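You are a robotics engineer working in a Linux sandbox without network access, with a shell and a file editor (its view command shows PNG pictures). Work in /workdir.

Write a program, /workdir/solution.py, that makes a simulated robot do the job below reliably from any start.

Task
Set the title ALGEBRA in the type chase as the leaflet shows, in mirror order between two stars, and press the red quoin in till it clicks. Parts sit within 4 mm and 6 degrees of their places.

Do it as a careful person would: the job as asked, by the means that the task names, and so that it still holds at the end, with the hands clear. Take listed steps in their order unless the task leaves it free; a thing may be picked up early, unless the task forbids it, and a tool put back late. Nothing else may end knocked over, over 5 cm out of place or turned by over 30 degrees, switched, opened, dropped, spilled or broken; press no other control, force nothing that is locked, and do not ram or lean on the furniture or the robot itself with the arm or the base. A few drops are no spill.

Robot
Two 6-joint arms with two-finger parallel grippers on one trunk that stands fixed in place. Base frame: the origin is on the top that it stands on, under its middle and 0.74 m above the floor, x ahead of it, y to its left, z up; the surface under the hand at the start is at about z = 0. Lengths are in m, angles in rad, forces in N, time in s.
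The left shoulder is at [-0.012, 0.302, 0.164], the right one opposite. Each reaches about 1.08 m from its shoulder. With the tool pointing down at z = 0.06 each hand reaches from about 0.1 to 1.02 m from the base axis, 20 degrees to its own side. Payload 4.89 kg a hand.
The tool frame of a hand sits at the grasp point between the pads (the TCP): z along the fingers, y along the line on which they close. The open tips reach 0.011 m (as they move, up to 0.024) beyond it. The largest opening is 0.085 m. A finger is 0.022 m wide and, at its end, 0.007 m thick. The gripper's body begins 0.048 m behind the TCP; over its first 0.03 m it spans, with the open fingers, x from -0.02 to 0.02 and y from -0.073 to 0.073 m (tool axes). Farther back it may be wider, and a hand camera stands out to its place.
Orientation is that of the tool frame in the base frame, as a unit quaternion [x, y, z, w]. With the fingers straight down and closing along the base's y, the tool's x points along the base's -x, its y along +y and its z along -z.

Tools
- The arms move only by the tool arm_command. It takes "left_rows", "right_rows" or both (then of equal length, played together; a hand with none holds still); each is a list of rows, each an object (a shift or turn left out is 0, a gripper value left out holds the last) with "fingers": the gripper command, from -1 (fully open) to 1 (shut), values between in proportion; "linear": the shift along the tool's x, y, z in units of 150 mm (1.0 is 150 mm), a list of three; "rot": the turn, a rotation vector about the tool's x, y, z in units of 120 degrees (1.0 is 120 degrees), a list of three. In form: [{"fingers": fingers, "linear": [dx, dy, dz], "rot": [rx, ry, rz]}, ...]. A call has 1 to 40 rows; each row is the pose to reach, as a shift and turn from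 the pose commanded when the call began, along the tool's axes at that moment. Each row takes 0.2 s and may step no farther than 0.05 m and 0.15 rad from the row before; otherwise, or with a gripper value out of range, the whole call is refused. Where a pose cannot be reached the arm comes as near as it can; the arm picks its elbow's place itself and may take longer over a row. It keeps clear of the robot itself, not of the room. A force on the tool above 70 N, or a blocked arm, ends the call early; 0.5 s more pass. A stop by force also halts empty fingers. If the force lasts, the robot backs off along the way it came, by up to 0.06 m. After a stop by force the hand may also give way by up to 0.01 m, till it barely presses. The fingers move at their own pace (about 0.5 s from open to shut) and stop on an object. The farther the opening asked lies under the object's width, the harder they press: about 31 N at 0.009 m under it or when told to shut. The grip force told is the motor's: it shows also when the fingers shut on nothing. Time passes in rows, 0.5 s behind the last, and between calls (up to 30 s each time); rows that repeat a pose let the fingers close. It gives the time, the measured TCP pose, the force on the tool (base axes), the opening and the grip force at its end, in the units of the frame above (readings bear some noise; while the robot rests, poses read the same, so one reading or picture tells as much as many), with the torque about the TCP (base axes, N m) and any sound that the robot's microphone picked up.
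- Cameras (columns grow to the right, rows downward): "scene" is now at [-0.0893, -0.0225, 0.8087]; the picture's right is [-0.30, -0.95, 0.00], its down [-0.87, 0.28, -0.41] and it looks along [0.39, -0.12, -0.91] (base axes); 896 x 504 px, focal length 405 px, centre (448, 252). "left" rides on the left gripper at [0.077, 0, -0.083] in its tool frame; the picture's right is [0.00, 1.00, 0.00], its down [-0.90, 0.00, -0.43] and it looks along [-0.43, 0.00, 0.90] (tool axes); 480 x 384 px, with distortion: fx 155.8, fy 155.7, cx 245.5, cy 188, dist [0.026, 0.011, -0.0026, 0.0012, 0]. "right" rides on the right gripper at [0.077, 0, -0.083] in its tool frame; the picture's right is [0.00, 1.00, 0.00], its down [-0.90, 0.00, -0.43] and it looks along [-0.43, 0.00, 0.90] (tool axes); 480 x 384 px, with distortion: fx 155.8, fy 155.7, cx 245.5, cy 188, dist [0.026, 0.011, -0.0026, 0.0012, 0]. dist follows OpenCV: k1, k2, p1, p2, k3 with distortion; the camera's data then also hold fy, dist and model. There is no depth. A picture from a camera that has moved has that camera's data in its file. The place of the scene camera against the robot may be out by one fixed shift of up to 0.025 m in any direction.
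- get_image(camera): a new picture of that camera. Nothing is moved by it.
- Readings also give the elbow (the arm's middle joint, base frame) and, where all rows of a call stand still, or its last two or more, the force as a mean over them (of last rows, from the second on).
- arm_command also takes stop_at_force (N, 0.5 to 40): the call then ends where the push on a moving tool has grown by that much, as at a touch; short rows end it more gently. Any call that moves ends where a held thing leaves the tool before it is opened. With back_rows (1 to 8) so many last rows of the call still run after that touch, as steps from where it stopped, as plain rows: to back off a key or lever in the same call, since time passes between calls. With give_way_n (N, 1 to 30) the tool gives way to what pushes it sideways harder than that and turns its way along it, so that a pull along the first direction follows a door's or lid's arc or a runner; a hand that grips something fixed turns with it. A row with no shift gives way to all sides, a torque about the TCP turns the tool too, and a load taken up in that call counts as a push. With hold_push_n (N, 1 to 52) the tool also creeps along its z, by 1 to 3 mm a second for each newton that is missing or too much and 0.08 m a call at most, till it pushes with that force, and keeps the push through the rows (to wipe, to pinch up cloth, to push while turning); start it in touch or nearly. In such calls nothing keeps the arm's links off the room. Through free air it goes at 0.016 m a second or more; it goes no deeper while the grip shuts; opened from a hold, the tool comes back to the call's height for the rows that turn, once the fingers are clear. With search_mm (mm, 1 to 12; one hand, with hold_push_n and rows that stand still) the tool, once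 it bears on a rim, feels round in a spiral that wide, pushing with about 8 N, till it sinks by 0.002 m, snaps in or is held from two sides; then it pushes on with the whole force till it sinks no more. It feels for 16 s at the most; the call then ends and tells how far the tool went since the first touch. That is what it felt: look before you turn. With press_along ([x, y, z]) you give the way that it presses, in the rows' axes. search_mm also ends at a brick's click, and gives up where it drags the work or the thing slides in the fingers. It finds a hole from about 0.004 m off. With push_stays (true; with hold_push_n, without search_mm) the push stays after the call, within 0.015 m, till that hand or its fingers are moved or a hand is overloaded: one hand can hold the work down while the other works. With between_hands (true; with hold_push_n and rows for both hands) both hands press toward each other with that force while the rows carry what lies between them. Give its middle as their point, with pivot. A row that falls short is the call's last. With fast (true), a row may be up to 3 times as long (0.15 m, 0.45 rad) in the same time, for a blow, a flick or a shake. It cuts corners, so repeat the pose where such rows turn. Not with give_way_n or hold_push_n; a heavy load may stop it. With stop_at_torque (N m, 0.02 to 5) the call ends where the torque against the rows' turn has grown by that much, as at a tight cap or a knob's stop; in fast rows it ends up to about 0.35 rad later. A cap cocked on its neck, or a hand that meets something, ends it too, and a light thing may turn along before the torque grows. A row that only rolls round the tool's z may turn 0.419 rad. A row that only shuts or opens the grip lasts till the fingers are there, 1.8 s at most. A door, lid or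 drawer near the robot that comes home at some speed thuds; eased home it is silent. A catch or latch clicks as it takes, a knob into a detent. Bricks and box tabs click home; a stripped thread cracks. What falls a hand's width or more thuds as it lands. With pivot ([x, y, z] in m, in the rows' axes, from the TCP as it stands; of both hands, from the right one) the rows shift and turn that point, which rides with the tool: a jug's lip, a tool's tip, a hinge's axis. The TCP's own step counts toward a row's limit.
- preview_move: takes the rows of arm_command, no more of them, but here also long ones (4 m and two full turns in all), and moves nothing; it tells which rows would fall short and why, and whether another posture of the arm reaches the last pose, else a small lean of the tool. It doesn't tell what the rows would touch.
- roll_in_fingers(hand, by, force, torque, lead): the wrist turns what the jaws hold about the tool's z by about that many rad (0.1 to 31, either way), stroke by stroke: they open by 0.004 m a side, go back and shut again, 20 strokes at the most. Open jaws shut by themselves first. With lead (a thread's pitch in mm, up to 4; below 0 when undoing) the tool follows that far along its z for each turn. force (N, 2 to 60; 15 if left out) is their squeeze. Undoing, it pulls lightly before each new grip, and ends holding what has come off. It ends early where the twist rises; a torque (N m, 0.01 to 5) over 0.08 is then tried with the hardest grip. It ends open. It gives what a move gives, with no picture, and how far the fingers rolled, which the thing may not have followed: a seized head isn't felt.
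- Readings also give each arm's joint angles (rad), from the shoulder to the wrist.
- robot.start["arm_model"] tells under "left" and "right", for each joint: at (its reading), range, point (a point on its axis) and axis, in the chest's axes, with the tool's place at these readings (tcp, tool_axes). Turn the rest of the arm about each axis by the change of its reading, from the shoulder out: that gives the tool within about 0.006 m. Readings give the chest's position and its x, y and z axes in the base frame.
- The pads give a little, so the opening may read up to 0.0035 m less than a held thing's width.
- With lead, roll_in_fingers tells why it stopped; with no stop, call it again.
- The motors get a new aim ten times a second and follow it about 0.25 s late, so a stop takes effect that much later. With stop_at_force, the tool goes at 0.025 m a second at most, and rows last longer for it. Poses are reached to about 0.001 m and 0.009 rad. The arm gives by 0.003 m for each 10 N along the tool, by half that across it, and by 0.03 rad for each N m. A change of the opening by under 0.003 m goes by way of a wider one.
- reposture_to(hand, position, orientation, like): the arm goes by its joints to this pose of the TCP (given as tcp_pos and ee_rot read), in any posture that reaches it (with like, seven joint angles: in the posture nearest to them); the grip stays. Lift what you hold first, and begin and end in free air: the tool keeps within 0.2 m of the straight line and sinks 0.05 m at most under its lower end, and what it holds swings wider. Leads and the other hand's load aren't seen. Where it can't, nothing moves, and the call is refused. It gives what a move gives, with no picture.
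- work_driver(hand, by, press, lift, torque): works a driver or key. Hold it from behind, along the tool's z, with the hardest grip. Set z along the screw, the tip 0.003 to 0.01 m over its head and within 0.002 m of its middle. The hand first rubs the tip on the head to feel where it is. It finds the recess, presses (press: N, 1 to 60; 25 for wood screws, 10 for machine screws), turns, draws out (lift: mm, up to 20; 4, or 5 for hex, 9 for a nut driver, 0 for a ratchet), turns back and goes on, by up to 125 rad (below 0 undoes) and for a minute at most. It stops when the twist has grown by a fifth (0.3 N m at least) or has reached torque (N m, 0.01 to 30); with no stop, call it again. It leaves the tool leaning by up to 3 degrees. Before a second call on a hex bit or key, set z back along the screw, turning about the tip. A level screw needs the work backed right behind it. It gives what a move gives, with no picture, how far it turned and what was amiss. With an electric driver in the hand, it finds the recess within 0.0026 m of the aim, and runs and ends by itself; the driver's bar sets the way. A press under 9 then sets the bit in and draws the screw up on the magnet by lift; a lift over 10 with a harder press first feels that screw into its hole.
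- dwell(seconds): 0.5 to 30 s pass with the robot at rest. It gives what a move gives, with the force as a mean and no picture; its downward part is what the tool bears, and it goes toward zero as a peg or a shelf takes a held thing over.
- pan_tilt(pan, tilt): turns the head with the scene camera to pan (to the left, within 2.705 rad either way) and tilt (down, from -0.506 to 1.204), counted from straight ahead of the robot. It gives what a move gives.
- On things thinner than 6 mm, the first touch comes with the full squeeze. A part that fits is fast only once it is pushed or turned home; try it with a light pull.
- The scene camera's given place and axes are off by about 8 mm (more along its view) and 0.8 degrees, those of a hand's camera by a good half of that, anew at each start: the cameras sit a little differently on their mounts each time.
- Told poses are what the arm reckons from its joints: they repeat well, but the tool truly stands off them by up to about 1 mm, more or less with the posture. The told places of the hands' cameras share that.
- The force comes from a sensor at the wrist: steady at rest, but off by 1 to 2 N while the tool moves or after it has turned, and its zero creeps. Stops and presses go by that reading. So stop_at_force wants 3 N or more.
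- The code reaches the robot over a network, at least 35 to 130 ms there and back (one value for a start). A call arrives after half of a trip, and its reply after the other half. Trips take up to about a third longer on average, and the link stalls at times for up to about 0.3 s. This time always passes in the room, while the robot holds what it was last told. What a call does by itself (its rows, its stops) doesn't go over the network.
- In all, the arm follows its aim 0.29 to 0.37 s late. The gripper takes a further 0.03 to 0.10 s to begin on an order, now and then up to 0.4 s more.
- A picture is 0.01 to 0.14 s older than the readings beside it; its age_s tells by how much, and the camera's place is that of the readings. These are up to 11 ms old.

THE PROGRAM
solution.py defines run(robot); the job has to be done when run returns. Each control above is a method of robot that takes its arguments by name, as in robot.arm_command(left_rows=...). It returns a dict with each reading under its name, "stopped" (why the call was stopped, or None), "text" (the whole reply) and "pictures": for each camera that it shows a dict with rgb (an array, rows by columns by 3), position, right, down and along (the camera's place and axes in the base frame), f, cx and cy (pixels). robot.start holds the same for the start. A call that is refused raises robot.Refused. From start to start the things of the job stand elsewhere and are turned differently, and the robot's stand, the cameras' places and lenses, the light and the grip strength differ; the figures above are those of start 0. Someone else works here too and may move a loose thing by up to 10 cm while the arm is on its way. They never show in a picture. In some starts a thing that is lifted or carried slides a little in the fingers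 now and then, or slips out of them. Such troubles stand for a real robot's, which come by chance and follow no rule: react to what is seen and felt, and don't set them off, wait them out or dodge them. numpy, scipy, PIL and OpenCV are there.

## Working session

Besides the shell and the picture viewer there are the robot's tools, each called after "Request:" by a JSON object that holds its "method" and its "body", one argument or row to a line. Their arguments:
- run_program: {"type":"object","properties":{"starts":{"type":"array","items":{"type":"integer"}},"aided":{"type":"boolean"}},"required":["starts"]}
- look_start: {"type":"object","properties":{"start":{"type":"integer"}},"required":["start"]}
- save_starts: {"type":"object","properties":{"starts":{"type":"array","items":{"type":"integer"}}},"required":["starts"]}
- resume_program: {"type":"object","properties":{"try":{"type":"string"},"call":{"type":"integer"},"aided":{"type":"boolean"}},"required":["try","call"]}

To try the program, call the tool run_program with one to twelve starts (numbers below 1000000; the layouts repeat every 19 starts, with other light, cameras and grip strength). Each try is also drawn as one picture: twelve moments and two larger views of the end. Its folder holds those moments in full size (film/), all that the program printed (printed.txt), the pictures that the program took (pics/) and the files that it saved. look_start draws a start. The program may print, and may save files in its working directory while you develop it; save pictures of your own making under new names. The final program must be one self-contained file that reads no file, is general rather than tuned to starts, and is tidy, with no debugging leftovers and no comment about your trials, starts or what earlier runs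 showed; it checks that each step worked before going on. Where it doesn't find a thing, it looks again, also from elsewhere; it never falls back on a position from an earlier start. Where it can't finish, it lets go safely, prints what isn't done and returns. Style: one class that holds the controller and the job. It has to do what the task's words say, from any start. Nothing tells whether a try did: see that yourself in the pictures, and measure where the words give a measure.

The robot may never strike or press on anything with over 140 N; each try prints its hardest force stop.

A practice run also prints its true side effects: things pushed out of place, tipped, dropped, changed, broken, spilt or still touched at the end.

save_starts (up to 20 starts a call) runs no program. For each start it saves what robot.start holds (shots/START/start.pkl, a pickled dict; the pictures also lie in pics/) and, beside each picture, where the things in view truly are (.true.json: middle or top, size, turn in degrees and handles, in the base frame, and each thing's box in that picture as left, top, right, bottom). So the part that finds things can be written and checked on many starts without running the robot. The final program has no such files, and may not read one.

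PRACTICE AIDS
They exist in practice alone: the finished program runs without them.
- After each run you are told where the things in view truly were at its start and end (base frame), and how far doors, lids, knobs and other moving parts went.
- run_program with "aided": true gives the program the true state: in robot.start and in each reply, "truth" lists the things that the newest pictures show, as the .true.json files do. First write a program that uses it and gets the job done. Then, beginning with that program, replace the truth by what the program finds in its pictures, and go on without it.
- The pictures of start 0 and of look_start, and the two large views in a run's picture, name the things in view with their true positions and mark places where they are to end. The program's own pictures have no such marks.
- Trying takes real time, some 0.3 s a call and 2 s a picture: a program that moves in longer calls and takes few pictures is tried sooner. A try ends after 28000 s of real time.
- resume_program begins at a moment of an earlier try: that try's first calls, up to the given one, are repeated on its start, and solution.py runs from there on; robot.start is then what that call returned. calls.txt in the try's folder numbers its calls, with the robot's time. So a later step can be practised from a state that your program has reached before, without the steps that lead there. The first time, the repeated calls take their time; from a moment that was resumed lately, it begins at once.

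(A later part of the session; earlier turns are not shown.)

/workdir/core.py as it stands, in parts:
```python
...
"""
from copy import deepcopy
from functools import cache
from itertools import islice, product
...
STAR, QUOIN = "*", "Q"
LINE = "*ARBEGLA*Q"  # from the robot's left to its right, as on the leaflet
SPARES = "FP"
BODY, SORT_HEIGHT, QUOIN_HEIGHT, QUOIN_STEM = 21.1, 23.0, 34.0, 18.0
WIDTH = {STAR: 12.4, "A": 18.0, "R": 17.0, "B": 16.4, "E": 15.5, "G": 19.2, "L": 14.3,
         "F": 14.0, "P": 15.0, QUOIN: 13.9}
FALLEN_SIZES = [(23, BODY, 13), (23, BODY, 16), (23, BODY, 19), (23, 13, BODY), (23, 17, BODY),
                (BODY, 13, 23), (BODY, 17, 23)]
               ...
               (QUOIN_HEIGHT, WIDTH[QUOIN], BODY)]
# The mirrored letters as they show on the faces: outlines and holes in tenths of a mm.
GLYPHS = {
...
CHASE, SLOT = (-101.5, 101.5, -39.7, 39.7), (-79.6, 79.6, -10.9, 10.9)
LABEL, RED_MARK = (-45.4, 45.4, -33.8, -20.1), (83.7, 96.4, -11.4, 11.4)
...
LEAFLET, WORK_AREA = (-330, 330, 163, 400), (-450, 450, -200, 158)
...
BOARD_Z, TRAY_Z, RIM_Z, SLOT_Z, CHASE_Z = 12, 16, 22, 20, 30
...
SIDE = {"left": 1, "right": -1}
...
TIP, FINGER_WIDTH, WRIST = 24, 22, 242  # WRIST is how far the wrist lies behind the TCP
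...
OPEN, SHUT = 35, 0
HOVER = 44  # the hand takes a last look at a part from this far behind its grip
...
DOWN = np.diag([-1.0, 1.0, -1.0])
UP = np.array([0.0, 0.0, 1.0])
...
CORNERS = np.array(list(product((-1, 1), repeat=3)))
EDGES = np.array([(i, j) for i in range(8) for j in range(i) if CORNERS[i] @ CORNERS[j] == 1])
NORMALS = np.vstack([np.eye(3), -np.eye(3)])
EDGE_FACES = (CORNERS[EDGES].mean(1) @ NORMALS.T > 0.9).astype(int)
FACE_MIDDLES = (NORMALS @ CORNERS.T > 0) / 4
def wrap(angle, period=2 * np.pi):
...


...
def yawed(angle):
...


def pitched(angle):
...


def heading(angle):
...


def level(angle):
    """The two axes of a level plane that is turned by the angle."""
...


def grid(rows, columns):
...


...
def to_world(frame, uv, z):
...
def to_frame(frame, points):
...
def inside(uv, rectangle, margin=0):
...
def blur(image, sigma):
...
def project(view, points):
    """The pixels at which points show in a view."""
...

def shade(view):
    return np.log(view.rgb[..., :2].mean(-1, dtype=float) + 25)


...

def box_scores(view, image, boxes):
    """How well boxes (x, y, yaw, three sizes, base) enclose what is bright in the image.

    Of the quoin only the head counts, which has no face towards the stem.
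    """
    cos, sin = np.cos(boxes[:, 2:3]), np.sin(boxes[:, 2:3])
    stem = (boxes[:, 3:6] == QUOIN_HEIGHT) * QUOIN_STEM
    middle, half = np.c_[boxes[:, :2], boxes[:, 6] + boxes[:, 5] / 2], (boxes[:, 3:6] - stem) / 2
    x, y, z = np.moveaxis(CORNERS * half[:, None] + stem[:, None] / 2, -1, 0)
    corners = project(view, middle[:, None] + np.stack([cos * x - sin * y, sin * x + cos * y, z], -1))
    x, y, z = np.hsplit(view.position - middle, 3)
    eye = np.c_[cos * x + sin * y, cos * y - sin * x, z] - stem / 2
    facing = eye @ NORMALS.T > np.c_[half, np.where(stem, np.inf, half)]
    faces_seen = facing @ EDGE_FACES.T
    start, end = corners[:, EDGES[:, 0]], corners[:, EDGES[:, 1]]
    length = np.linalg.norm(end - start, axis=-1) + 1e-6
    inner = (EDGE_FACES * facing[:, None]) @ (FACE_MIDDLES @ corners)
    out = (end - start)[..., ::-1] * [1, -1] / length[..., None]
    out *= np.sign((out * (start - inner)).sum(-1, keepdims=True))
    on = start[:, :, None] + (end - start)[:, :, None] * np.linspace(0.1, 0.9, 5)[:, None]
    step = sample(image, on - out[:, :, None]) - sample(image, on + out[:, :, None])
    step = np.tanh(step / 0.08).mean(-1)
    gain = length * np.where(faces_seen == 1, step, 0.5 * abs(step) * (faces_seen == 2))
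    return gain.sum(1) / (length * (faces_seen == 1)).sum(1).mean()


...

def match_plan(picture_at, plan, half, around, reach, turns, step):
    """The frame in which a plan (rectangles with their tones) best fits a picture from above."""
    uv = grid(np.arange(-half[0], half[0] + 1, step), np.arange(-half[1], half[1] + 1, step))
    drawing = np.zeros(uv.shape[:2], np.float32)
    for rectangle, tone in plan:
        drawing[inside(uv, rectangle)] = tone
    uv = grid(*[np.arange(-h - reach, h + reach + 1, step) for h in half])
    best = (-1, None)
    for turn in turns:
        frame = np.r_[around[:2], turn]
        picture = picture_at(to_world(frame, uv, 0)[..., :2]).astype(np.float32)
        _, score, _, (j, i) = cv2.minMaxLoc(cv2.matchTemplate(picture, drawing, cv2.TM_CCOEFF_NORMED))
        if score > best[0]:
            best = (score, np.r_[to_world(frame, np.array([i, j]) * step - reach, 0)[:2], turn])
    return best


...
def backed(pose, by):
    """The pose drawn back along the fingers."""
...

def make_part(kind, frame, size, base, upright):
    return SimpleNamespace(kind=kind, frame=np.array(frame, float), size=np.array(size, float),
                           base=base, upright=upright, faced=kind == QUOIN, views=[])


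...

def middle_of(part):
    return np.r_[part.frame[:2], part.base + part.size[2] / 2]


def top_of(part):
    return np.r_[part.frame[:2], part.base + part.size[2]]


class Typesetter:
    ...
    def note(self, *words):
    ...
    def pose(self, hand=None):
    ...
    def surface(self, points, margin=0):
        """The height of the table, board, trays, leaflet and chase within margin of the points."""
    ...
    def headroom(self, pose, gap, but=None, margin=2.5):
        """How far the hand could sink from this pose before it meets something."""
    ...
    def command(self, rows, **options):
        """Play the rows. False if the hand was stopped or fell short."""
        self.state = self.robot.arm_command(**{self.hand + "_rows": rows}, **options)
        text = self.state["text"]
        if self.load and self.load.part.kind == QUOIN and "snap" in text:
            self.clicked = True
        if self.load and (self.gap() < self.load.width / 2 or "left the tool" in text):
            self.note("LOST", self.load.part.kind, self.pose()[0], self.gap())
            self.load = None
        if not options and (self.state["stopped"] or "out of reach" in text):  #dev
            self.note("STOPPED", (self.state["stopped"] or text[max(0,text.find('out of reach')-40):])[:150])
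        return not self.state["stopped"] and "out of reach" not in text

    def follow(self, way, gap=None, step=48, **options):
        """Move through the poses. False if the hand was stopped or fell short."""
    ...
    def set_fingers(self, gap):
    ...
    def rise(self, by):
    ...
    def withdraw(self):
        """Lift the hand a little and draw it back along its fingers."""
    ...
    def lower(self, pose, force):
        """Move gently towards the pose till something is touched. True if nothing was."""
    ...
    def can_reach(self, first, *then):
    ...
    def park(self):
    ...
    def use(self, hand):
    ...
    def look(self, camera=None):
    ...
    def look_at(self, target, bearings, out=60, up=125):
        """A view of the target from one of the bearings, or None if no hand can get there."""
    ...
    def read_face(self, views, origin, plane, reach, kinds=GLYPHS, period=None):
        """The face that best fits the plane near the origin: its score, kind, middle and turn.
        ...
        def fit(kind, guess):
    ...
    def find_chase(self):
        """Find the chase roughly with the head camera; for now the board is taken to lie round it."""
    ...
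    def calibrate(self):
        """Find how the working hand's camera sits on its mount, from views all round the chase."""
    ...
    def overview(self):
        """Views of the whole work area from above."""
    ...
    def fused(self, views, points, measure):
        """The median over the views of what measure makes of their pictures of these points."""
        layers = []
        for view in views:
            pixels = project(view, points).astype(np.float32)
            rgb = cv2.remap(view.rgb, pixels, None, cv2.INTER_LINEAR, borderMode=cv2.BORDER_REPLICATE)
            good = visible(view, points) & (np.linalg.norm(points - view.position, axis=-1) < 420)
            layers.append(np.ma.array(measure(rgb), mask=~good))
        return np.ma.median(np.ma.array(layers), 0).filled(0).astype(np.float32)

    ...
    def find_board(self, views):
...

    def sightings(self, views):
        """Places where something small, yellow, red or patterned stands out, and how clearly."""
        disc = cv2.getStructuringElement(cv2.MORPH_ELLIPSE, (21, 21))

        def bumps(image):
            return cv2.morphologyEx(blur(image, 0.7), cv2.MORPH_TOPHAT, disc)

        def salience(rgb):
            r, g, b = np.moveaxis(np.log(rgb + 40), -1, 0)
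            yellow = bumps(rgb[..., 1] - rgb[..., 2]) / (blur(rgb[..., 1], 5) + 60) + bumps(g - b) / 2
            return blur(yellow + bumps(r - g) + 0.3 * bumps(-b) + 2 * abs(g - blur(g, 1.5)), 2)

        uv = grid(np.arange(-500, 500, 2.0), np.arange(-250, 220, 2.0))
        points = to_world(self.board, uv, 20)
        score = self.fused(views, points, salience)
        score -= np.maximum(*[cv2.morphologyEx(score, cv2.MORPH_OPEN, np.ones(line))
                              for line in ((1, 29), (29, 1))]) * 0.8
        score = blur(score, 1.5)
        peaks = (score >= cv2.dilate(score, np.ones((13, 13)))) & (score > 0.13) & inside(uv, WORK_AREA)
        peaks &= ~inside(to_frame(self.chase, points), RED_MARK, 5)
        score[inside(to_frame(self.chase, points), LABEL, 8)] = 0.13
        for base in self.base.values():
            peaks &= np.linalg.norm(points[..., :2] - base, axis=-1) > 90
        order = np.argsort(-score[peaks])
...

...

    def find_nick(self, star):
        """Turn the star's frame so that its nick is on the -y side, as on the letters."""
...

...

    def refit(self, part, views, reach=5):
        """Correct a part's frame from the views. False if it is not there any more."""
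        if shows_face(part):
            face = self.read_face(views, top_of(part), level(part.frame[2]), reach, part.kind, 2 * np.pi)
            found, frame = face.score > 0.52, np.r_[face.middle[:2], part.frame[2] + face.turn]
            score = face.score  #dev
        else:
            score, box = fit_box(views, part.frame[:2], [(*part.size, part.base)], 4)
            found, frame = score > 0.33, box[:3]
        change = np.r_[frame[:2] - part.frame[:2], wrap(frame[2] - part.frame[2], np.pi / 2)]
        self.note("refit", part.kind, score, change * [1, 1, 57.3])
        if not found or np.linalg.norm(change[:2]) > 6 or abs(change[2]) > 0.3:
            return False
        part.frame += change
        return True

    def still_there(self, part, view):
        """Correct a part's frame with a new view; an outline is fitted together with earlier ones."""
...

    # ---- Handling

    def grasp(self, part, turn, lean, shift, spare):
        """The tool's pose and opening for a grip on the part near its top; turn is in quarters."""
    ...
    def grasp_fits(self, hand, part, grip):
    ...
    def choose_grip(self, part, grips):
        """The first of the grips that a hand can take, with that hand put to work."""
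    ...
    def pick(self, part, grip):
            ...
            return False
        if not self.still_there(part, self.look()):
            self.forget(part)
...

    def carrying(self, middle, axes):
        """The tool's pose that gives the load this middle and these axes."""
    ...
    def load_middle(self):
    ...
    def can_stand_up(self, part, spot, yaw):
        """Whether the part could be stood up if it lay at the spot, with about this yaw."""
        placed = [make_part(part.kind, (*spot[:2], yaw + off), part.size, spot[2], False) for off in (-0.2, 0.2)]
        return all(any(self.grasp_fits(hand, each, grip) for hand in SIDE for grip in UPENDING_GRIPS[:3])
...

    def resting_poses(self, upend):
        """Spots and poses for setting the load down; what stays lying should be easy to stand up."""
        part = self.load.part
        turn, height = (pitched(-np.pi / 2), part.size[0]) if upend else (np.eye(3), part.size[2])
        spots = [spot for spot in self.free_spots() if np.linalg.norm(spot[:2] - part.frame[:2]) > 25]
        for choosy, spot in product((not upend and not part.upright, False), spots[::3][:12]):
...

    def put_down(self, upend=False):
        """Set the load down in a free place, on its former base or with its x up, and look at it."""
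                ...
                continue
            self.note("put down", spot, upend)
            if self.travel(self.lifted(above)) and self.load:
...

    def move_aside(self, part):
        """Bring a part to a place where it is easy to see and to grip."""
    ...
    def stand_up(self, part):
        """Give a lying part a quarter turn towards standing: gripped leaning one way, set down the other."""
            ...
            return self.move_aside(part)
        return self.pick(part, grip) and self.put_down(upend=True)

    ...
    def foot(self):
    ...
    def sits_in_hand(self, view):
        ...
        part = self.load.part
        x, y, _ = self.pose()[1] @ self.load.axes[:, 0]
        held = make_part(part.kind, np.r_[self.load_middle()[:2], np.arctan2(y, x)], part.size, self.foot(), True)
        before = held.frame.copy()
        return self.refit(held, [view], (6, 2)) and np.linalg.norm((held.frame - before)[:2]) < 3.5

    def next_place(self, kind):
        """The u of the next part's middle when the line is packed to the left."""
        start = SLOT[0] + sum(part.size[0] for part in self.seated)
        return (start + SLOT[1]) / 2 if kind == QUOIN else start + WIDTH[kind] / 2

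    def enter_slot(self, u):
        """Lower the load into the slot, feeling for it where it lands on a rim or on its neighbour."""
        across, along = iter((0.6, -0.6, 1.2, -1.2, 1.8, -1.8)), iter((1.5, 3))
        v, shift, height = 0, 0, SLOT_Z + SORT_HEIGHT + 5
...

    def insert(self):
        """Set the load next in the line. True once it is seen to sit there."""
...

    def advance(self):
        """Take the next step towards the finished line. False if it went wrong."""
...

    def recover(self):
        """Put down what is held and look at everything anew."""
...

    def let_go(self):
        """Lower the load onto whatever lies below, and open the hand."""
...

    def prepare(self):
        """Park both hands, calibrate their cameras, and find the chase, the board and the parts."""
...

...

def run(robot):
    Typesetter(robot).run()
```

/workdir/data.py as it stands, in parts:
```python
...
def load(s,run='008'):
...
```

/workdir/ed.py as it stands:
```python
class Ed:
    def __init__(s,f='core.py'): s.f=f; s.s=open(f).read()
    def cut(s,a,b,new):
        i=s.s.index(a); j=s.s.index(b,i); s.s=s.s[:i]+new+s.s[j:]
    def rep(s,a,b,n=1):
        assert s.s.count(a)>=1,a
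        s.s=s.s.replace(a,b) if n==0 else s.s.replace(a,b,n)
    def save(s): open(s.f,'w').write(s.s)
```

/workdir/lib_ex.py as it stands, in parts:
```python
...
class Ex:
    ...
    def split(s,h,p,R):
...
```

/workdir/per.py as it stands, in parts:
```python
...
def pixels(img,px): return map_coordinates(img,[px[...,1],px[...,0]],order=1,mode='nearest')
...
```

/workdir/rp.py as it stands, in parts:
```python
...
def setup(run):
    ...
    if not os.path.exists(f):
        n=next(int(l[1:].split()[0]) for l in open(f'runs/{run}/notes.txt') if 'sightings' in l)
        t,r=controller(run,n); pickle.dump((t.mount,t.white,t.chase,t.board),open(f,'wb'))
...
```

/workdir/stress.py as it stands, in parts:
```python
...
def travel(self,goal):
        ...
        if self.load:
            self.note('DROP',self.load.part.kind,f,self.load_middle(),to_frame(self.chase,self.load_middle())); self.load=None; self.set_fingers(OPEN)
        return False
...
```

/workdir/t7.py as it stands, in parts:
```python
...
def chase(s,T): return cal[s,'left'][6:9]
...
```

```bash
cd /workdir && cat > e2.py <<'E'
from ed import Ed
e=Ed()
e.rep("from copy import deepcopy\n","")
e.rep('BODY, SORT_HEIGHT, QUOIN_HEIGHT, QUOIN_STEM = 21.1, 23.0, 34.0, 18.0','BODY, SORT_HEIGHT, QUOIN_HEIGHT, QUOIN_STEM = 21.1, 23.0, 34.0, 18.0')
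e.cut('FALLEN_SIZES = ','# The mirrored letters','''# Shapes: three sizes, and at which end (1 or -1) of the longest the quoin has its red head.
FALLEN_SHAPES = [(23, BODY, 13, 0), (23, BODY, 16, 0), (23, BODY, 19, 0), (23, 13, BODY, 0),
                 (23, 17, BODY, 0), (BODY, 13, 23, 0), (BODY, 17, 23, 0)]
QUOIN_SHAPES = [(WIDTH[QUOIN], BODY, QUOIN_HEIGHT, 1), (BODY, WIDTH[QUOIN], QUOIN_HEIGHT, -1),
                (QUOIN_HEIGHT, BODY, WIDTH[QUOIN], 1), (QUOIN_HEIGHT, WIDTH[QUOIN], BODY, 1)]
''')
e.rep('''def shade(view):''','''def sample_colours(image, pixels):
    flat = pixels.reshape(len(pixels), -1, 2).astype(np.float32)
    colours = cv2.remap(image, flat, None, cv2.INTER_LINEAR, borderMode=cv2.BORDER_REPLICATE)
    return colours.reshape(*pixels.shape[:-1], 3)


def shade(view):''')
e.cut('def box_scores','def match_plan','''def box_scores(view, image, base, boxes):
    """How well boxes (x, y, yaw, lift over the base, shape) fit the edges in the image.

    The image holds the colour sought, the brightness and the hue. Of the quoin only the head
    counts, which has no face towards the stem.
    """
    cos, sin, size, lift = np.cos(boxes[:, 2:3]), np.sin(boxes[:, 2:3]), boxes[:, 4:7], abs(boxes[:, 3])
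    offset = (size == QUOIN_HEIGHT) * boxes[:, 7:] * QUOIN_STEM / 2
    middle, half = np.c_[boxes[:, :2], base + lift + size[:, 2] / 2], size / 2 - abs(offset)
    x, y, z = np.moveaxis(CORNERS * half[:, None] + offset[:, None], -1, 0)
    corners = project(view, middle[:, None] + np.stack([cos * x - sin * y, sin * x + cos * y, z], -1))
    x, y, z = np.hsplit(view.position - middle, 3)
    eye = np.c_[cos * x + sin * y, cos * y - sin * x, z] - offset
    facing = (eye @ NORMALS.T > np.tile(half, 2)) & (offset @ NORMALS.T >= 0)
    faces_seen, on_top = facing @ EDGE_FACES.T, facing[:, 2:3] * EDGE_FACES[:, 2]
    start, end = corners[:, EDGES[:, 0]], corners[:, EDGES[:, 1]]
    length = np.linalg.norm(end - start, axis=-1) + 1e-6
    middles = FACE_MIDDLES @ corners
    inner = np.where(on_top[..., None], middles[:, 2:3], (EDGE_FACES * facing[:, None]) @ middles)
    out = (end - start)[..., ::-1] * [1, -1] / length[..., None]
    out *= np.sign((out * (start - inner) + 1e-6).sum(-1, keepdims=True))
    on = start[:, :, None] + (end - start)[:, :, None] * np.linspace(0.1, 0.9, 5)[:, None]
    step = sample_colours(image, on - out[:, :, None]) - sample_colours(image, on + out[:, :, None])
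    colour, brightness, hue = np.moveaxis(np.tanh(step).mean(2), -1, 0)
    outline = faces_seen == 1
    gain = colour * (0.4 * outline + 0.5 * on_top) + 0.2 * (abs(brightness) + abs(hue)) * (faces_seen > 0)
    return (length * gain).sum(1) / (length * outline).sum(1).mean() - 0.006 * lift


def fit_box(views, xy, shapes, base, reach):
    """The brass or red part near xy that fits the views best, with its score in each of them."""
    red, images = shapes[0][3] != 0, []
    for view in views:
        r, g, b = np.moveaxis(blur(view.rgb, 0.7), -1, 0)
        colour = (r - g) / (r + g + 60) if red else (1.5 * g - 0.5 * r - b) / (g + b + 100)
        images.append(np.dstack([colour / 0.08, np.log(r + g + 50) / 0.15, np.log((g + 20) / (r + 20)) / 0.05]))

    def scores(boxes):
        return np.array([box_scores(view, image, base, boxes) for view, image in zip(views, images)])

    shifts = np.arange(-reach, reach + 0.1, 2.0)
    boxes = np.array([(xy[0] + x, xy[1] + y, turn * np.pi / 12, 0, *shape)
                      for x, y, turn, shape in product(shifts, shifts, range(12 + 12 * red), shapes)])
    random = np.random.default_rng(0)
    for spread in (1, 1, 0.5, 0.25, 0.12):
        boxes = np.repeat(boxes[np.argsort(-scores(boxes).sum(0))[:12]], 40, 0)
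        boxes[1:, :4] += random.normal(size=(len(boxes) - 1, 4)) * [1, 1, 0.12, 2] * spread
    final = scores(boxes)
    best = final.sum(0).argmax()
    box = boxes[best]
    return final[:, best], make_part(QUOIN if red else None, box[:3], box[4:7], base + abs(box[3]), box[7])


''')
e.cut('def make_part','def middle_of','''def make_part(kind, frame, size, base, head=0):
    """A part as first seen: a sort's kind is known only if it stands upright."""
    upright = head > 0 and size[2] == QUOIN_HEIGHT if kind == QUOIN else kind is not None
    return SimpleNamespace(kind=kind, frame=np.array(frame, float), size=np.array(size, float), base=base,
                           head=head, upright=upright, faced=kind == QUOIN, views=[])


def shows_face(part):
    return part.upright and part.kind != QUOIN


''')
e.cut('''            pixels = project(view, points).astype(np.float32)''','''            good = visible''','''            rgb = sample_colours(view.rgb, project(view, points))
''')
e.cut('    def sightings','    def find_nick','''    def traces(self, views):
        """Places, and how clearly something small, yellow, red or patterned stands out at each."""
        disc = cv2.getStructuringElement(cv2.MORPH_ELLIPSE, (21, 21))

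        def bumps(image):
            return cv2.morphologyEx(blur(image, 0.7), cv2.MORPH_TOPHAT, disc)

        def salience(rgb):
            r, g, b = np.moveaxis(np.log(rgb + 40), -1, 0)
            yellow = bumps(rgb[..., 1] - rgb[..., 2]) / (blur(rgb[..., 1], 5) + 60) + bumps(g - b) / 2
            return blur(yellow + bumps(r - g) + 0.3 * bumps(-b) + 2 * abs(g - blur(g, 1.5)), 2)

        uv = grid(np.arange(-500, 500, 2.0), np.arange(-250, 220, 2.0))
        points = to_world(self.board, uv, 20)
        clarity = self.fused(views, points, salience)
        clarity -= np.maximum(*[cv2.morphologyEx(clarity, cv2.MORPH_OPEN, np.ones(line))
                                for line in ((1, 29), (29, 1))]) * 0.8
        clarity = blur(clarity, 1.5) * inside(uv, WORK_AREA)
        for marks in (LABEL, RED_MARK, (SLOT[0], self.line_end(), *SLOT[2:])):
            masked = inside(to_frame(self.chase, points), marks, 9)
            clarity[masked] = np.minimum(clarity[masked], 0.22 + clarity[masked] / 20)
        for base in self.base.values():
            clarity *= np.linalg.norm(points[..., :2] - base, axis=-1) > 100
        return points[..., :2], clarity

    def supports(self, xy):
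        """The heights on which something near xy may rest."""
        points = xy + grid((-8, 0, 8), (-8, 0, 8))
        heights = {z for z in self.surface(points).ravel() if z != RIM_Z and z <= CHASE_Z}
        if SLOT_Z in heights:
            heights.add(CHASE_Z)
        if any(distance(part, xy) < 12 for part in self.seated):
            heights.add(SLOT_Z + SORT_HEIGHT)
        return list(heights) or [0]

    def is_new(self, part):
        """Whether the part stands out from the surface and takes up no known part's room."""
        return top_of(part)[2] > self.surface(middle_of(part)) + 9 and not any(
            distance(other, part.frame[:2]) < 12 and part.base < top_of(other)[2] - 2
            for other in self.loose + self.seated)

    def identify(self, views, xy):
        """The new part that the views show near xy, or None."""
        bases = self.supports(xy)
        faces = [(self.read_face(views, np.r_[xy, z + SORT_HEIGHT], level(0), 13), z) for z in bases]
        face, z = max(faces, key=lambda pair: pair[0].score)
        self.note("face", xy, face.kind, face.score, face.middle, np.degrees(face.turn))
        sort = make_part(face.kind, np.r_[face.middle[:2], face.turn], (WIDTH[face.kind], BODY, SORT_HEIGHT), z)
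        if face.score > 0.7 and self.is_new(sort):
            return sort
        fits = [fit_box(views, xy, shapes, z, reach)
                for shapes, reach in ((QUOIN_SHAPES, 14), (FALLEN_SHAPES, 10)) for z in bases]
        self.note("boxes", *[f"{s.mean():.2f} {p.size.astype(int)}@{p.base:.0f}" for s, p in fits])
        fits = [(scores.mean(), part) for scores, part in fits if self.is_new(part)]
        return max([(0.46, None)] + fits, key=lambda fit: fit[0])[1]

    def inspect(self, xy):
        """Look closely at a place from two sides and list the part that is there."""
        target = np.r_[xy, max(self.supports(xy)) + 15]
        bearings, views = np.arange(8) * np.pi / 4 + 0.3 * self.setbacks, []
        for _ in range(2):
            view = self.look_at(target, bearings)
            if view:
                views.append(view)
                x, y, _ = view.position - target
                bearings = bearings[abs(wrap(bearings - np.arctan2(y, x))) > 1.3]
        part = self.identify(views, xy) if views else None
        if part:
            part.views = views
            self.loose.append(part)
        return part

    def forget(self, part):
        self.loose = [other for other in self.loose if other is not part]

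    def survey(self, views):
        """Bring the list of loose parts up to date; while one is missing, faint traces are followed too."""
        places, clarity = self.traces(views)

        def near(xy, reach):
            return np.linalg.norm(places - xy, axis=-1) < reach

        self.loose = [part for part in self.loose if clarity[near(part.frame[:2], 8)].max(initial=0) > 0.2]
        for xy in self.blanks:
            clarity[near(xy, 18) & (clarity < 0.5)] = 0
        misses = 0
        while misses < 3 + 2 * self.setbacks:
            for part in self.loose:
                clarity[near(part.frame[:2], 19)] = 0
            complete = len(self.loose + self.seated) >= len(LINE + SPARES)
            if clarity.max() < (0.5 if complete else 0.13):
                break
            xy = places.reshape(-1, 2)[clarity.argmax()]
            self.note("trace", xy, clarity.max())
            if not self.inspect(xy):
                clarity[near(xy, 18)] = 0
                self.blanks.append(xy)
                misses += 1

''')
e.rep('''def top_of(part):''','''def distance(part, xy):
    return np.linalg.norm(part.frame[:2] - xy)


def top_of(part):''')
e.cut('''    def refit''','''    # ---- Handling''','''    def refit(self, part, views, reach=5):
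        """Correct a part's frame from the views. False if the last of them does not show it there."""
        if shows_face(part):
            face = self.read_face(views[-1:], top_of(part), level(part.frame[2]), reach, part.kind, 2 * np.pi)
            found, frame = face.score > 0.52, np.r_[face.middle[:2], part.frame[2] + face.turn]
            scores = face.score  #dev
        else:
            scores, box = fit_box(views[-4:], part.frame[:2], [(*part.size, part.head)], part.base, 4)
            found, frame = scores.mean() > 0.4 and scores[-1] > 0.25, box.frame
        change = np.r_[frame[:2] - part.frame[:2], wrap(frame[2] - part.frame[2], np.pi / 2)]
        self.note("refit", part.kind, scores, change * [1, 1, 57.3])
        if not found or np.linalg.norm(change[:2]) > 7 or abs(change[2]) > 0.4:
            return False
        part.frame += change
        return True

''')
e.rep("if not self.still_there(part, self.look()):","if not self.refit(part, part.views + [self.look()]):")
e.cut('''        part = self.load.part
        x, y, _ = self.pose()[1] @''','''    def enter_slot''','''        x, y, _ = self.pose()[1] @ self.load.axes[:, 0]
        part, middle = self.load.part, self.load_middle()[:2]
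        part.frame, part.base = np.r_[middle, np.arctan2(y, x)], self.foot()
        return self.refit(part, [view], (6, 2)) and distance(part, middle) < 3.5

    def line_end(self):
        return SLOT[0] + sum(part.size[0] for part in self.seated)

    def next_place(self, kind):
        """The u of the next part's middle when the line is packed to the left."""
        return (self.line_end() + SLOT[1]) / 2 if kind == QUOIN else self.line_end() + WIDTH[kind] / 2

''')
e.rep("placed = [make_part(part.kind, (*spot[:2], yaw + off), part.size, spot[2], False) for off in (-0.2, 0.2)]","placed = [make_part(None, (*spot[:2], yaw + off), part.size, spot[2]) for off in (-0.2, 0.2)]")
e.rep("if np.linalg.norm(spot[:2] - part.frame[:2]) > 25]","if distance(part, spot[:2]) > 25]")
e.save()
E
python3 e2.py; sed -i "s/if 'sightings' in l)/if 'sightings' in l or ' trace ' in l)/" rp.py; cat > t36.py <<'E'
from rp import *
import core,sys,time
from core import *
from multiprocessing import Pool
D=pickle.load(open('box.pkl','rb'))
t,r,view=setup('015_start4')
def one(i):
    d=D[i]; t.board,t.chase=d['board'],d['chase']
    for v in d['views']: v.rgb=v.rgb.astype(np.float32)
    f=[fit_box(d['views'],d['xy'],sh,z,re) for sh,re in ((QUOIN_SHAPES,14),(FALLEN_SHAPES,10)) for z in t.supports(d['xy'])]
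    f=[(s.mean(),s.min(),p) for s,p in f if t.is_new(p)]
    return [max([x for x in f if x[2].kind==k]+[(0,0,None)],key=lambda x:x[0]) for k in (QUOIN,None)]
with Pool(2) as pool: R=pool.map(one,range(len(D)))
neg=[];E=[];Q=[]
for i,(d,(q,b)) in enumerate(zip(D,R)):
    T=d['T']
    if not T: neg.append((max(q[0],b[0]),i,q[0]>b[0],*d['xy'])); continue
    s,m,p=q if T['name'][0]=='q' else b; o=(b if T['name'][0]=='q' else q)[0]
    e=[i,s,m,o,distance(p,np.array(T['centre'][:2])*1000),top_of(p)[2]-1000*T['foot_top_z'][1],p.base-1000*T['foot_top_z'][0],T['tilt']]
    if T['name'][0]=='q':
        if T['tilt']>5 or not p.upright: print(np.array(e),p.size,p.head)
        else: Q.append(e+[wrap(np.degrees(p.frame[2])-T['yaw'],180)])
    else: E.append(e)
print(np.array(sorted(neg)[-5:]))
for X in (np.array(E)[np.array(E)[:,7]>80],np.array(Q)): print(len(X),'min',X.min(0)[1:],'\n  med',np.median(X,0)[1:],'\n  max',X.max(0)[1:])
print(np.array(E)[(np.array(E)[:,7]<80)|(np.array(E)[:,3]>0.45)])
E
export OMP_NUM_THREADS=1 OPENBLAS_NUM_THREADS=1; time python3 t36.py
```

```text
[ 54.     0.61   0.49   0.29   1.09   0.83   0.83 180.  ] [21.1 13.9 34. ] -1.0
[ 60.     0.59   0.55   0.32   0.93   0.21   0.21 180.  ] [21.1 13.9 34. ] -1.0
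[151.     1.02   1.01   0.35   0.31   0.12   0.02  90.  ] [34.  13.9 21.1] 1.0
[152.     1.02   0.98   0.3    0.58   0.22   0.12  90.  ] [34.  13.9 21.1] 1.0
[154.     1.2    1.19   0.26   0.82  -0.07   0.03  90.  ] [34.  21.1 13.9] 1.0
[[   0.48   83.      0.    209.    -23.  ]
 [   0.52   13.      1.    462.51 -197.86]
 [   0.52  117.      0.    313.54   43.69]
 [   0.56   22.      1.    287.13  119.37]
 [   0.61  120.      1.    329.87  119.61]]
43 min [ 0.55  0.4   0.23  0.16 -1.99  0.   90.  ] 
  med [ 0.79  0.71  0.4   1.48  0.1   0.03 90.  ] 
  max [ 1.    0.98  0.74  2.73  2.02  2.85 90.  ]
22 min [ 0.99  0.87  0.24  0.24  0.    0.    0.   -2.84] 
  med [1.08 1.04 0.33 1.08 0.02 0.02 0.   0.32] 
  max [1.15 1.1  0.41 1.37 0.09 0.09 0.   2.1 ]
[[  2.     0.87   0.72   0.46   1.43   0.13   0.03  90.  ]
 [ 34.     0.81   0.75   0.53   0.51   0.13   0.03  90.  ]
 [ 35.     0.87   0.75   0.64   0.56   0.11   0.01  90.  ]
 [ 36.     0.89   0.78   0.59   0.8    0.1    0.    90.  ]
 [ 50.     0.9    0.86   0.59   0.61   0.11   0.01  90.  ]
 [ 51.     0.96   0.86   0.59   1.06  -1.5    0.5   90.  ]
 [ 52.     0.86   0.81   0.5    0.89  -1.66   0.34  90.  ]
 [100.     0.84   0.8    0.52   1.15   0.12   0.02  90.  ]
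 [104.     0.95   0.94   0.49   1.82  -1.97   0.03  90.  ]
 [106.     0.92   0.91   0.51   1.72  -1.89   0.11  90.  ]
 [118.     0.81   0.79   0.47   0.16   0.11   0.01  90.  ]
 [129.     0.93   0.91   0.48   1.49  -1.98   0.02  90.  ]
 [134.     0.6    0.43   0.38   8.07  -2.87   3.13  61.  ]
 [137.     0.79   0.64   0.47   1.54   0.11   0.01  90.  ]
 [139.     0.59   0.34   0.38   7.64  -2.03   3.97  61.  ]
 [142.     0.55   0.24   0.33   4.73  -8.61   1.39  61.  ]
 [149.     0.92   0.89   0.74   1.84   0.11   0.01  90.  ]
 [150.     0.74   0.54   0.45   1.91   0.12   0.02  90.  ]]
real	2m16.287s
user	3m46.098s
sys	0m26.961s
```

```bash
cd /workdir && cat > e3.py <<'E'
from ed import Ed
e=Ed()
e.rep("        colour = (r - g) / (r + g + 60) if red else (1.5 * g - 0.5 * r - b) / (g + b + 100)\n","        colour = np.maximum(r - 1.6 * g, 0) / (r + 80) if red else (1.5 * g - 0.5 * r - b) / (g + b + 100)\n")
e.rep('''            clarity[near(xy, 18) & (clarity < 0.5)] = 0
''','''            clarity[near(xy, 18)] *= 0.6
''')
e.rep('''            complete = len(self.loose + self.seated) >= len(LINE + SPARES)
            if clarity.max() < (0.5 if complete else 0.13):
''','''            if clarity.max() < 0.5 and len(self.loose + self.seated) >= len(LINE + SPARES):
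''')
e.save()
E
python3 e3.py; export OMP_NUM_THREADS=1 OPENBLAS_NUM_THREADS=1; python3 t36.py; cat > t37.py <<'E'
from rp import *
import core,re
from core import *
ims=[]
for run,n,seated in (('016_start6',405,'*ARBEG'),('016_start8',299,'*AR'),('015_start10',None,''),('016_start2',None,'')):
    t,r,view=setup(run)
    n=n or next(int(l[1:].split()[0]) for l in open(f'runs/{run}/notes.txt') if 'sightings' in l)
    vs=[view(k) for k in [k for k in sorted(r.files) if k<=n][-8:]]
    t.seated=[make_part(k,(0,0,0),(WIDTH[k],BODY,23),20) for k in seated]
    P,C=t.traces(vs)
    T={tuple(x['centre']) for v in vs for x in v.truth}; vals=[]
    for c in T:
        d=np.linalg.norm(P-np.array(c[:2])*1000,axis=-1)
        if inside(to_frame(t.chase,np.array(c)*1000),SLOT,2): continue
        vals.append([C[d<8].max(),C[(d>19)&(d<21)].max(),C[(d>24)&(d<26)].max()])
    print(run,np.array(vals).T)
    ims.append(cv2.applyColorMap(np.clip(C.T[::-1]*255,0,255).astype(np.uint8),cv2.COLORMAP_TURBO))
cv2.imwrite('v/a.png',np.vstack([np.hstack(ims[:2]),np.hstack(ims[2:])]))
E
python3 t37.py
```

```text
[ 54.     0.52   0.5    0.29   0.84   0.08   0.08 180.  ] [21.1 13.9 34. ] -1.0
[ 60.     0.49   0.48   0.32   0.89   0.     0.   180.  ] [21.1 13.9 34. ] -1.0
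[151.     0.98   0.95   0.35   0.73   0.13   0.03  90.  ] [34.  13.9 21.1] 1.0
[152.     1.03   1.     0.3    0.54   0.14   0.04  90.  ] [34.  13.9 21.1] 1.0
[154.     1.15   1.11   0.26   0.65  -0.09   0.01  90.  ] [34.  21.1 13.9] 1.0
[[   0.44   21.      1.    461.44   48.13]
 [   0.45  128.      0.    311.52   37.69]
 [   0.48   83.      0.    209.    -23.  ]
 [   0.49   13.      0.    462.51 -197.86]
 [   0.52  117.      0.    313.54   43.69]]
43 min [ 0.55  0.4   0.22  0.16 -1.99  0.   90.  ] 
  med [ 0.79  0.71  0.33  1.48  0.1   0.03 90.  ] 
  max [ 1.    0.98  0.41  2.73  2.02  2.85 90.  ]
22 min [ 0.8   0.56  0.24  0.21  0.    0.    0.   -2.61] 
  med [1.07 1.03 0.33 1.09 0.03 0.03 0.   0.16] 
  max [1.16 1.13 0.41 1.41 0.06 0.06 0.   2.21]
[[134.     0.6    0.43   0.26   8.07  -2.87   3.13  61.  ]
 [139.     0.59   0.34   0.34   7.64  -2.03   3.97  61.  ]
 [142.     0.55   0.24   0.24   4.73  -8.61   1.39  61.  ]]
016_start6 [[1.28 0.86 1.29 0.57 0.62 0.98]
 [1.28 0.17 1.26 0.21 0.31 0.27]
 [1.27 0.05 1.28 0.1  0.17 0.05]]
016_start8 [[1.2  0.8  0.88 1.16 1.01 0.86 0.91 0.85 0.93]
 [0.26 0.18 0.25 0.29 0.32 0.33 0.16 0.19 0.32]
 [0.08 0.07 0.11 0.11 0.21 0.25 0.14 0.12 0.13]]
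015_start10 [[0.69 1.   1.   0.43 1.17 0.73 0.8  0.71 0.65 0.31 0.96 0.29]
 [0.39 0.27 0.27 0.14 0.24 0.15 0.12 0.21 0.17 0.07 0.33 0.14]
 [0.25 0.17 0.13 0.09 0.07 0.1  0.07 0.14 0.14 0.05 0.08 0.09]]
016_start2 [[0.85 1.09 0.83 0.87 0.9  0.74 0.59 1.18 0.59 1.02 1.   0.71]
 [0.58 0.35 0.27 0.24 0.16 0.2  0.33 0.33 0.3  0.3  0.28 0.12]
 [0.28 0.14 0.09 0.14 0.06 0.09 0.18 0.12 0.16 0.09 0.09 0.08]]
```

View /workdir/v/a.png

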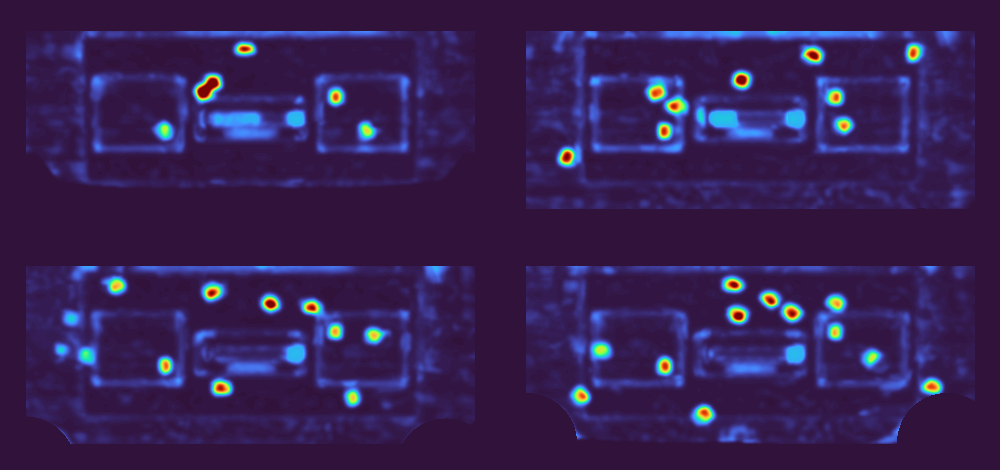

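```bash
cd /workdir && cat > e4.py <<'E'
from ed import Ed
e=Ed()
e.rep("np.maximum(r - 1.6 * g, 0) / (r + 80)","np.maximum(r - 1.45 * g, 0) / (r + 60)")
e.cut('    def survey','    def find_nick','''    def survey(self, views):
        """Bring the list of loose parts up to date; while one is missing, faint traces are followed too."""
        places, clarity = self.traces(views)

        def nearness(xy, reach):
            return np.exp(-(np.linalg.norm(places - xy, axis=-1) / reach) ** 4)

        self.loose = [part for part in self.loose if (clarity * nearness(part.frame[:2], 12)).max() > 0.2]
        for xy in self.blanks:
            clarity *= 1 - 0.4 * nearness(xy, 24)
        for part in self.loose:
            clarity *= 1 - nearness(part.frame[:2], 24)
        misses = 0
        while misses < 4 + 2 * self.setbacks:
            if clarity.max() < 0.5 and len(self.loose + self.seated) >= len(LINE + SPARES):
                break
            xy = places.reshape(-1, 2)[clarity.argmax()]
            self.note("trace", xy, clarity.max())
            part = self.inspect(xy)
            clarity *= 1 - nearness(part.frame[:2] if part else xy, 24)
            if not part:
                self.blanks.append(xy)
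                misses += 1

''')
e.cut('    def grasp(','    def grasp_fits','''    def grasp(self, part, turn, lean, shift, spare, depth=GRIP_DEPTH):
        """The tool's pose, the opening and the part's width for a grip near its top; turn is in quarters."""
        angle = turn * np.pi / 2
        tool = yawed(part.frame[2] + angle) @ pitched(lean) @ DOWN
        tips = top_of(part) + shift * heading(part.frame[2] + angle % np.pi)
        tips[2] = max(tips[2] - depth, part.base + 2.5 + FINGER_WIDTH / 2 * abs(np.sin(lean)))
        width = part.size @ abs(heading(angle + np.pi / 2))
        return (tips - TIP * tool[:, 2], tool), width + 2 * spare, width

''')
e.rep("OPEN, SHUT = 35, 0\n","OPEN, SHUT, GRIP_DEPTH = 35, 0, 10.5\n")
e.cut('''            fitting = (grip for grip''','''        return None

    def pick''','''            tried = set()
            for grip in grips:
                if len(tried) < 12 and grip[:2] not in tried and self.grasp_fits(hand, part, grip):
                    tried.add(grip[:2])
                    self.use(hand)
                    pose = self.grasp(part, *grip)[0]
                    if self.can_reach(backed(pose, HOVER), pose):
                        return grip
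''')
e.cut('''        if not self.refit(part, part.views + [self.look()]):''','''    def carrying''','''        self.forget(part)
        self.blanks.append(part.frame[:2].copy())
        if not self.refit(part, part.views + [self.look()]):
            return False
        pose, gap, width = self.grasp(part, *grip)
        if self.headroom(pose, gap, margin=0) < 0:
            self.note("no room")
            return False
        if self.follow([backed(pose, 20)], gap=gap):
            self.lower(pose, 8)
        if np.linalg.norm(self.pose()[0] - pose[0]) < 3:
            self.set_fingers(SHUT)
            position, axes = self.pose()
            self.note("gripped", self.gap(), width, position - pose[0])
            if self.gap() > WIDTH[STAR] - 3.5:
                middle = (middle_of(part) - position) @ axes * [1, 0, 1]
                self.load = SimpleNamespace(part=part, middle=middle, width=self.gap(),
                                            axes=pose[1].T @ yawed(part.frame[2]))
                self.withdraw()
                return self.load is not None
            self.set_fingers(gap)
        self.note("no grip", self.pose()[0] - pose[0], self.state["stopped"])
        self.withdraw()
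        return False

''')
e.cut('    def move_aside','    def stand_up','''    def move_aside(self, part):
        """Bring a part, or else one that hems it in, to a place where it is easy to see and to grip."""
        def awkwardness(grip):
            turn, lean, shift, spare, depth = grip
            return (10 * abs(lean) + abs(shift) - spare - 1.5 * depth + 12 * bool(turn % 1)
                    + 2 * self.setbacks * self.random.random())

        grips = sorted(product(np.arange(16) / 4, (0, 0.3, -0.3, 0.6, -0.6, 0.8, -0.8, 1.0), (0, 5, -5, 9, -9),
                               (7, 4), (GRIP_DEPTH, 6, 3.5)), key=awkwardness)
        others = [other for other in self.loose if other is not part and distance(other, part.frame[:2]) < 50]
        for each in [part] + sorted(others, key=lambda other: other.kind in tuple(SPARES)):
            grip = self.choose_grip(each, grips)
            if grip:
                return self.pick(each, grip) and self.put_down()
        return False

''')
e.rep("        self.clicked = False\n","        self.random = np.random.default_rng(0)\n        self.clicked = False\n")
e.rep("self.lower((position - 4 * UP, axes), 4)","self.lower((position - 10 * UP, axes), 4)")
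e.rep("if np.linalg.norm(self.pose()[0] - position) < 9:","if np.linalg.norm(self.pose()[0] - position) < 11.5:")
e.rep("above = (position + 12 * UP, axes)","above = (position + 14 * UP, axes)")
e.cut('''        parts = sorted((part for part in self.loose if part.kind in (kind, None)),''','''        if not parts:''','''        parts = sorted((part for part in self.loose if part.kind == kind or not part.upright),
                       key=lambda part: (not part.upright, part.kind != kind, part.faced))
''')
e.rep('''        return self.pick(part, grip) and self.insert()''','''        return self.pick(part, grip) and abs(self.gap() - BODY) < 1.2 and self.insert()''')
e.rep("            self.loose, self.blanks = [], []\n","            self.loose = []\n")
e.rep("                self.setbacks = steps = 0\n","                self.setbacks, steps, self.blanks = 0, 0, []\n")
e.save()
E
python3 e4.py; export OMP_NUM_THREADS=1 OPENBLAS_NUM_THREADS=1; python3 t36.py | head -18; cat > t38.py <<'E'
from rp import *
import core,re,time
from core import *
t,r,view=setup('016_start6')
L=make_part(None,(394.14,117.11,2.03),(23,21.1,13),12); A=make_part(None,(408.4,98.1,0.24),(23,18,21.1),12)
t.loose=[L,A]; t.can_reach=lambda *a:True; t.use=lambda h:None
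t.pick=lambda p,g:print(p.frame,g)
t0=time.time(); t.move_aside(L); print(time.time()-t0)
t0=time.time(); t.move_aside(A); print(time.time()-t0)
E
python3 t38.py
```

```text
[ 54.     0.55   0.5    0.29   1.29   0.29   0.29 180.  ] [21.1 13.9 34. ] -1.0
[ 60.     0.55   0.54   0.32   1.02   0.37   0.37 180.  ] [21.1 13.9 34. ] -1.0
[151.     1.01   0.98   0.35   0.14   0.11   0.01  90.  ] [34.  13.9 21.1] 1.0
[152.     1.05   1.01   0.3    0.72   0.19   0.09  90.  ] [34.  13.9 21.1] 1.0
[154.     1.19   1.16   0.26   0.87  -0.07   0.03  90.  ] [34.  21.1 13.9] 1.0
[[   0.45  128.      0.    311.52   37.69]
 [   0.47   21.      1.    461.44   48.13]
 [   0.48   83.      0.    209.    -23.  ]
 [   0.49   13.      0.    462.51 -197.86]
 [   0.52  117.      0.    313.54   43.69]]
43 min [ 0.55  0.4   0.23  0.16 -1.99  0.   90.  ] 
  med [ 0.79  0.71  0.33  1.48  0.1   0.03 90.  ] 
  max [ 1.    0.98  0.47  2.73  2.02  2.85 90.  ]
22 min [ 0.87  0.63  0.24  0.23  0.    0.    0.   -2.96] 
  med [1.11 1.08 0.33 1.08 0.01 0.01 0.   0.2 ] 
  max [1.19 1.16 0.41 1.45 0.1  0.1  0.   2.93]
[[  2.     0.87   0.72   0.47   1.43   0.13   0.03  90.  ]
 [134.     0.6    0.43   0.3    8.07  -2.87   3.13  61.  ]
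[394.14 117.11   2.03] (np.float64(3.5), 1.0, -9, 7, 10.5)
0.48883056640625
[408.4   98.1    0.24] (np.float64(1.0), -0.6, 0, 7, 10.5)
0.0183107852935791
```

```bash
cd /workdir && cat > e5.py <<'E'
from ed import Ed
e=Ed()
e.rep("max([(0.46, None)] + fits","max([(0.5 - 0.01 * self.setbacks, None)] + fits")
e.rep('''        for each in [part] + sorted(others, key=lambda other: other.kind in tuple(SPARES)):
            grip = self.choose_grip(each, grips)
            if grip:
                return self.pick(each, grip) and self.put_down()
''','''        for each, choice in ([(each, grips[:500]) for each in [part] + others if each.kind not in self.homes]
                             + [(each, grips) for each in [part] + others]):
            grip = self.choose_grip(each, choice)
            if grip:
                return self.pick(each, grip) and self.put_down(self.resting_poses())
''')
e.rep("def resting_poses(self, upend):\n        \"\"\"Spots and poses for setting the load down; what stays lying should be easy to stand up.\"\"\"\n",
"def resting_poses(self, upend=False):\n        \"\"\"Free spots with poses that set the load down there, on its former base or with its x up.\n\n        What stays lying should be easy to stand up.\n        \"\"\"\n")
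e.cut("    def put_down","            above = ",'''    def put_down(self, choices):
        """Set the load down at the first of the spots that can be reached, and look at it."""
        blocked = None
        for spot, (position, axes) in choices:
''')
e.rep('self.note("put down", spot, upend)','self.note("put down", spot)')
e.rep("self.put_down(upend=True)","self.put_down(self.resting_poses(upend=True))")
e.rep("            self.put_down()\n","            self.put_down(self.resting_poses())\n")
e.rep('''            self.loose.append(part)
        return part
''','''            self.loose.append(part)
            if part.upright and part.kind in SPARES and not self.dropped:
                self.homes.setdefault(part.kind, deepcopy(part))
        return part
''')
e.rep("from functools","from copy import deepcopy\nfrom functools")
e.rep("        self.clicked = False\n","        self.homes = {}  # the spare sorts as they were first seen\n        self.clicked = self.dropped = False\n")
e.rep('''self.pose()[0], self.gap())
            self.load = None
''','''self.pose()[0], self.gap())
            self.load, self.dropped = None, True
''')
e.cut("    def advance","    def recover",'''    def set_part(self, part):
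        """Take an upright part to its place in the line."""
        if part.kind == STAR and not part.faced and not self.find_nick(part):
            return self.move_aside(part)
        # The fingers keep clear of the neighbour on the left; the camera looks along the chase.
        shift = 0 if part.kind == QUOIN else (FINGER_WIDTH - part.size[0]) / 2 + 1
        turns = (2, 0) if self.next_place(part.kind) < 0 else (0, 2)
        grip = self.choose_grip(part, [(turn, 0, shift, spare) for spare in (7, 4) for turn in turns])
        if grip is None:
            return self.move_aside(part)
        return self.pick(part, grip) and abs(self.gap() - BODY) < 1.2 and self.insert()

    def put_back(self, part):
        """Take an upright spare sort to where it stood at first."""
        home = self.homes[part.kind]
        grip = self.choose_grip(part, [(turn % 4, 0, 0, 7) for turn in np.arange(4) + self.setbacks])
        if grip is None:
            return self.move_aside(part)
        return self.pick(part, grip) and self.put_down(
            [(middle_of(home), self.carrying(middle_of(home), yawed(home.frame[2])))])

    def strays(self):
        """The kinds of the spare sorts that are not known to stand as they did at first."""
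        return [kind for kind, home in self.homes.items() if not any(
            part.kind == kind and part.upright and distance(part, home.frame[:2]) < 30
            and abs(wrap(part.frame[2] - home.frame[2])) < 0.35 for part in self.loose)]

    def advance(self, kind):
        """Take the next step towards having a part of this kind in its place. False if it went wrong."""
        in_the_way = [part for part in self.loose if inside(to_frame(self.chase, part.frame), SLOT, 24)]
        if in_the_way:
            return self.move_aside(in_the_way[0])
        parts = [part for part in self.loose if part.kind == kind or not part.upright]
        if not parts:
            return False
        part = min(parts, key=lambda part: (not part.upright, part.kind != kind, part.faced))
        if not part.upright:
            return self.stand_up(part)
        return self.put_back(part) if kind in SPARES else self.set_part(part)

''')
e.cut("    def prepare","\n\ndef run(robot)",'''    def work_off(self, remaining):
        """Work till remaining gives no more kinds, or the first of them has had its share of attempts."""
        while remaining():
            count, self.setbacks, self.blanks = len(remaining()), 0, []
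            for _ in range(30):
                if not self.advance(remaining()[0]):
                    self.recover()
                if len(remaining()) < count:
                    break
                if self.setbacks >= 10:
                    return
            else:
                return

    def ready_camera(self, hand):
        for attempt in range(3):
            if (self.chase is not None and attempt == 0) or self.find_chase():
                self.use(hand)
                if self.calibrate():
                    return True
        return False

    def prepare(self):
        """Park both hands, calibrate their cameras, and find the chase, the board and the parts."""
        for hand in SIDE:
            self.hand = hand
            self.rise(max(0, 350 - self.pose()[0][2]))
            self.park()
        if not all(self.ready_camera(hand) for hand in SIDE):
            return False
        while self.setbacks < 3:
            views = self.overview()
            if views and self.find_board(views):
                self.survey(views)
                return True
            self.setbacks += 1
        return False

    def tidy_up(self):
        """Look whether a falling part has hit a spare sort, and if so put that back."""
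        if self.dropped:
            self.loose = [part for part in self.loose if part.kind not in self.homes]
            for home in self.homes.values():
                self.inspect(home.frame[:2])
        self.work_off(self.strays)

    def unset(self):
        return LINE[len(self.seated):]

    def report(self):
        if self.unset():
            print("Not done: still to be set:", " ".join(self.unset()))
        elif not self.clicked:
            print("Not done: the quoin is in, but no click was heard.")
        else:
            print("The line is set and the quoin has clicked.")
        if self.strays():
            print("Not done: spare sorts that may be out of place:", " ".join(self.strays()))

    def run(self):
        try:
            if self.prepare():
                self.work_off(self.unset)
            if not self.unset():
                self.tidy_up()
        except self.robot.Refused as refusal:
            print("A move was refused:", refusal)
        if self.load:
            self.let_go()
        self.park()
        self.report()
''')
e.save()
e=Ed('stress.py')
e.rep("self.load=None; self.set_fingers(OPEN)","self.load=None; self.dropped=True; self.set_fingers(OPEN)")
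e.save()
E
python3 e5.py; cat core.py dev.py stress.py > solution.py; python3 -c "import solution"; python3 -m pyflakes core.py 2>/dev/null; python3 t38.py; grep -n "still_there\|known_at\|sightings\|all_found\|FALLEN_SIZES\|QUOIN_SIZES\|QUOIN_HEAD" core.py dev.py
```

```text
[408.4   98.1    0.24] (np.float64(1.0), -0.6, 0, 7, 10.5)
0.25890612602233887
[408.4   98.1    0.24] (np.float64(1.0), -0.6, 0, 7, 10.5)
0.017562150955200195
```

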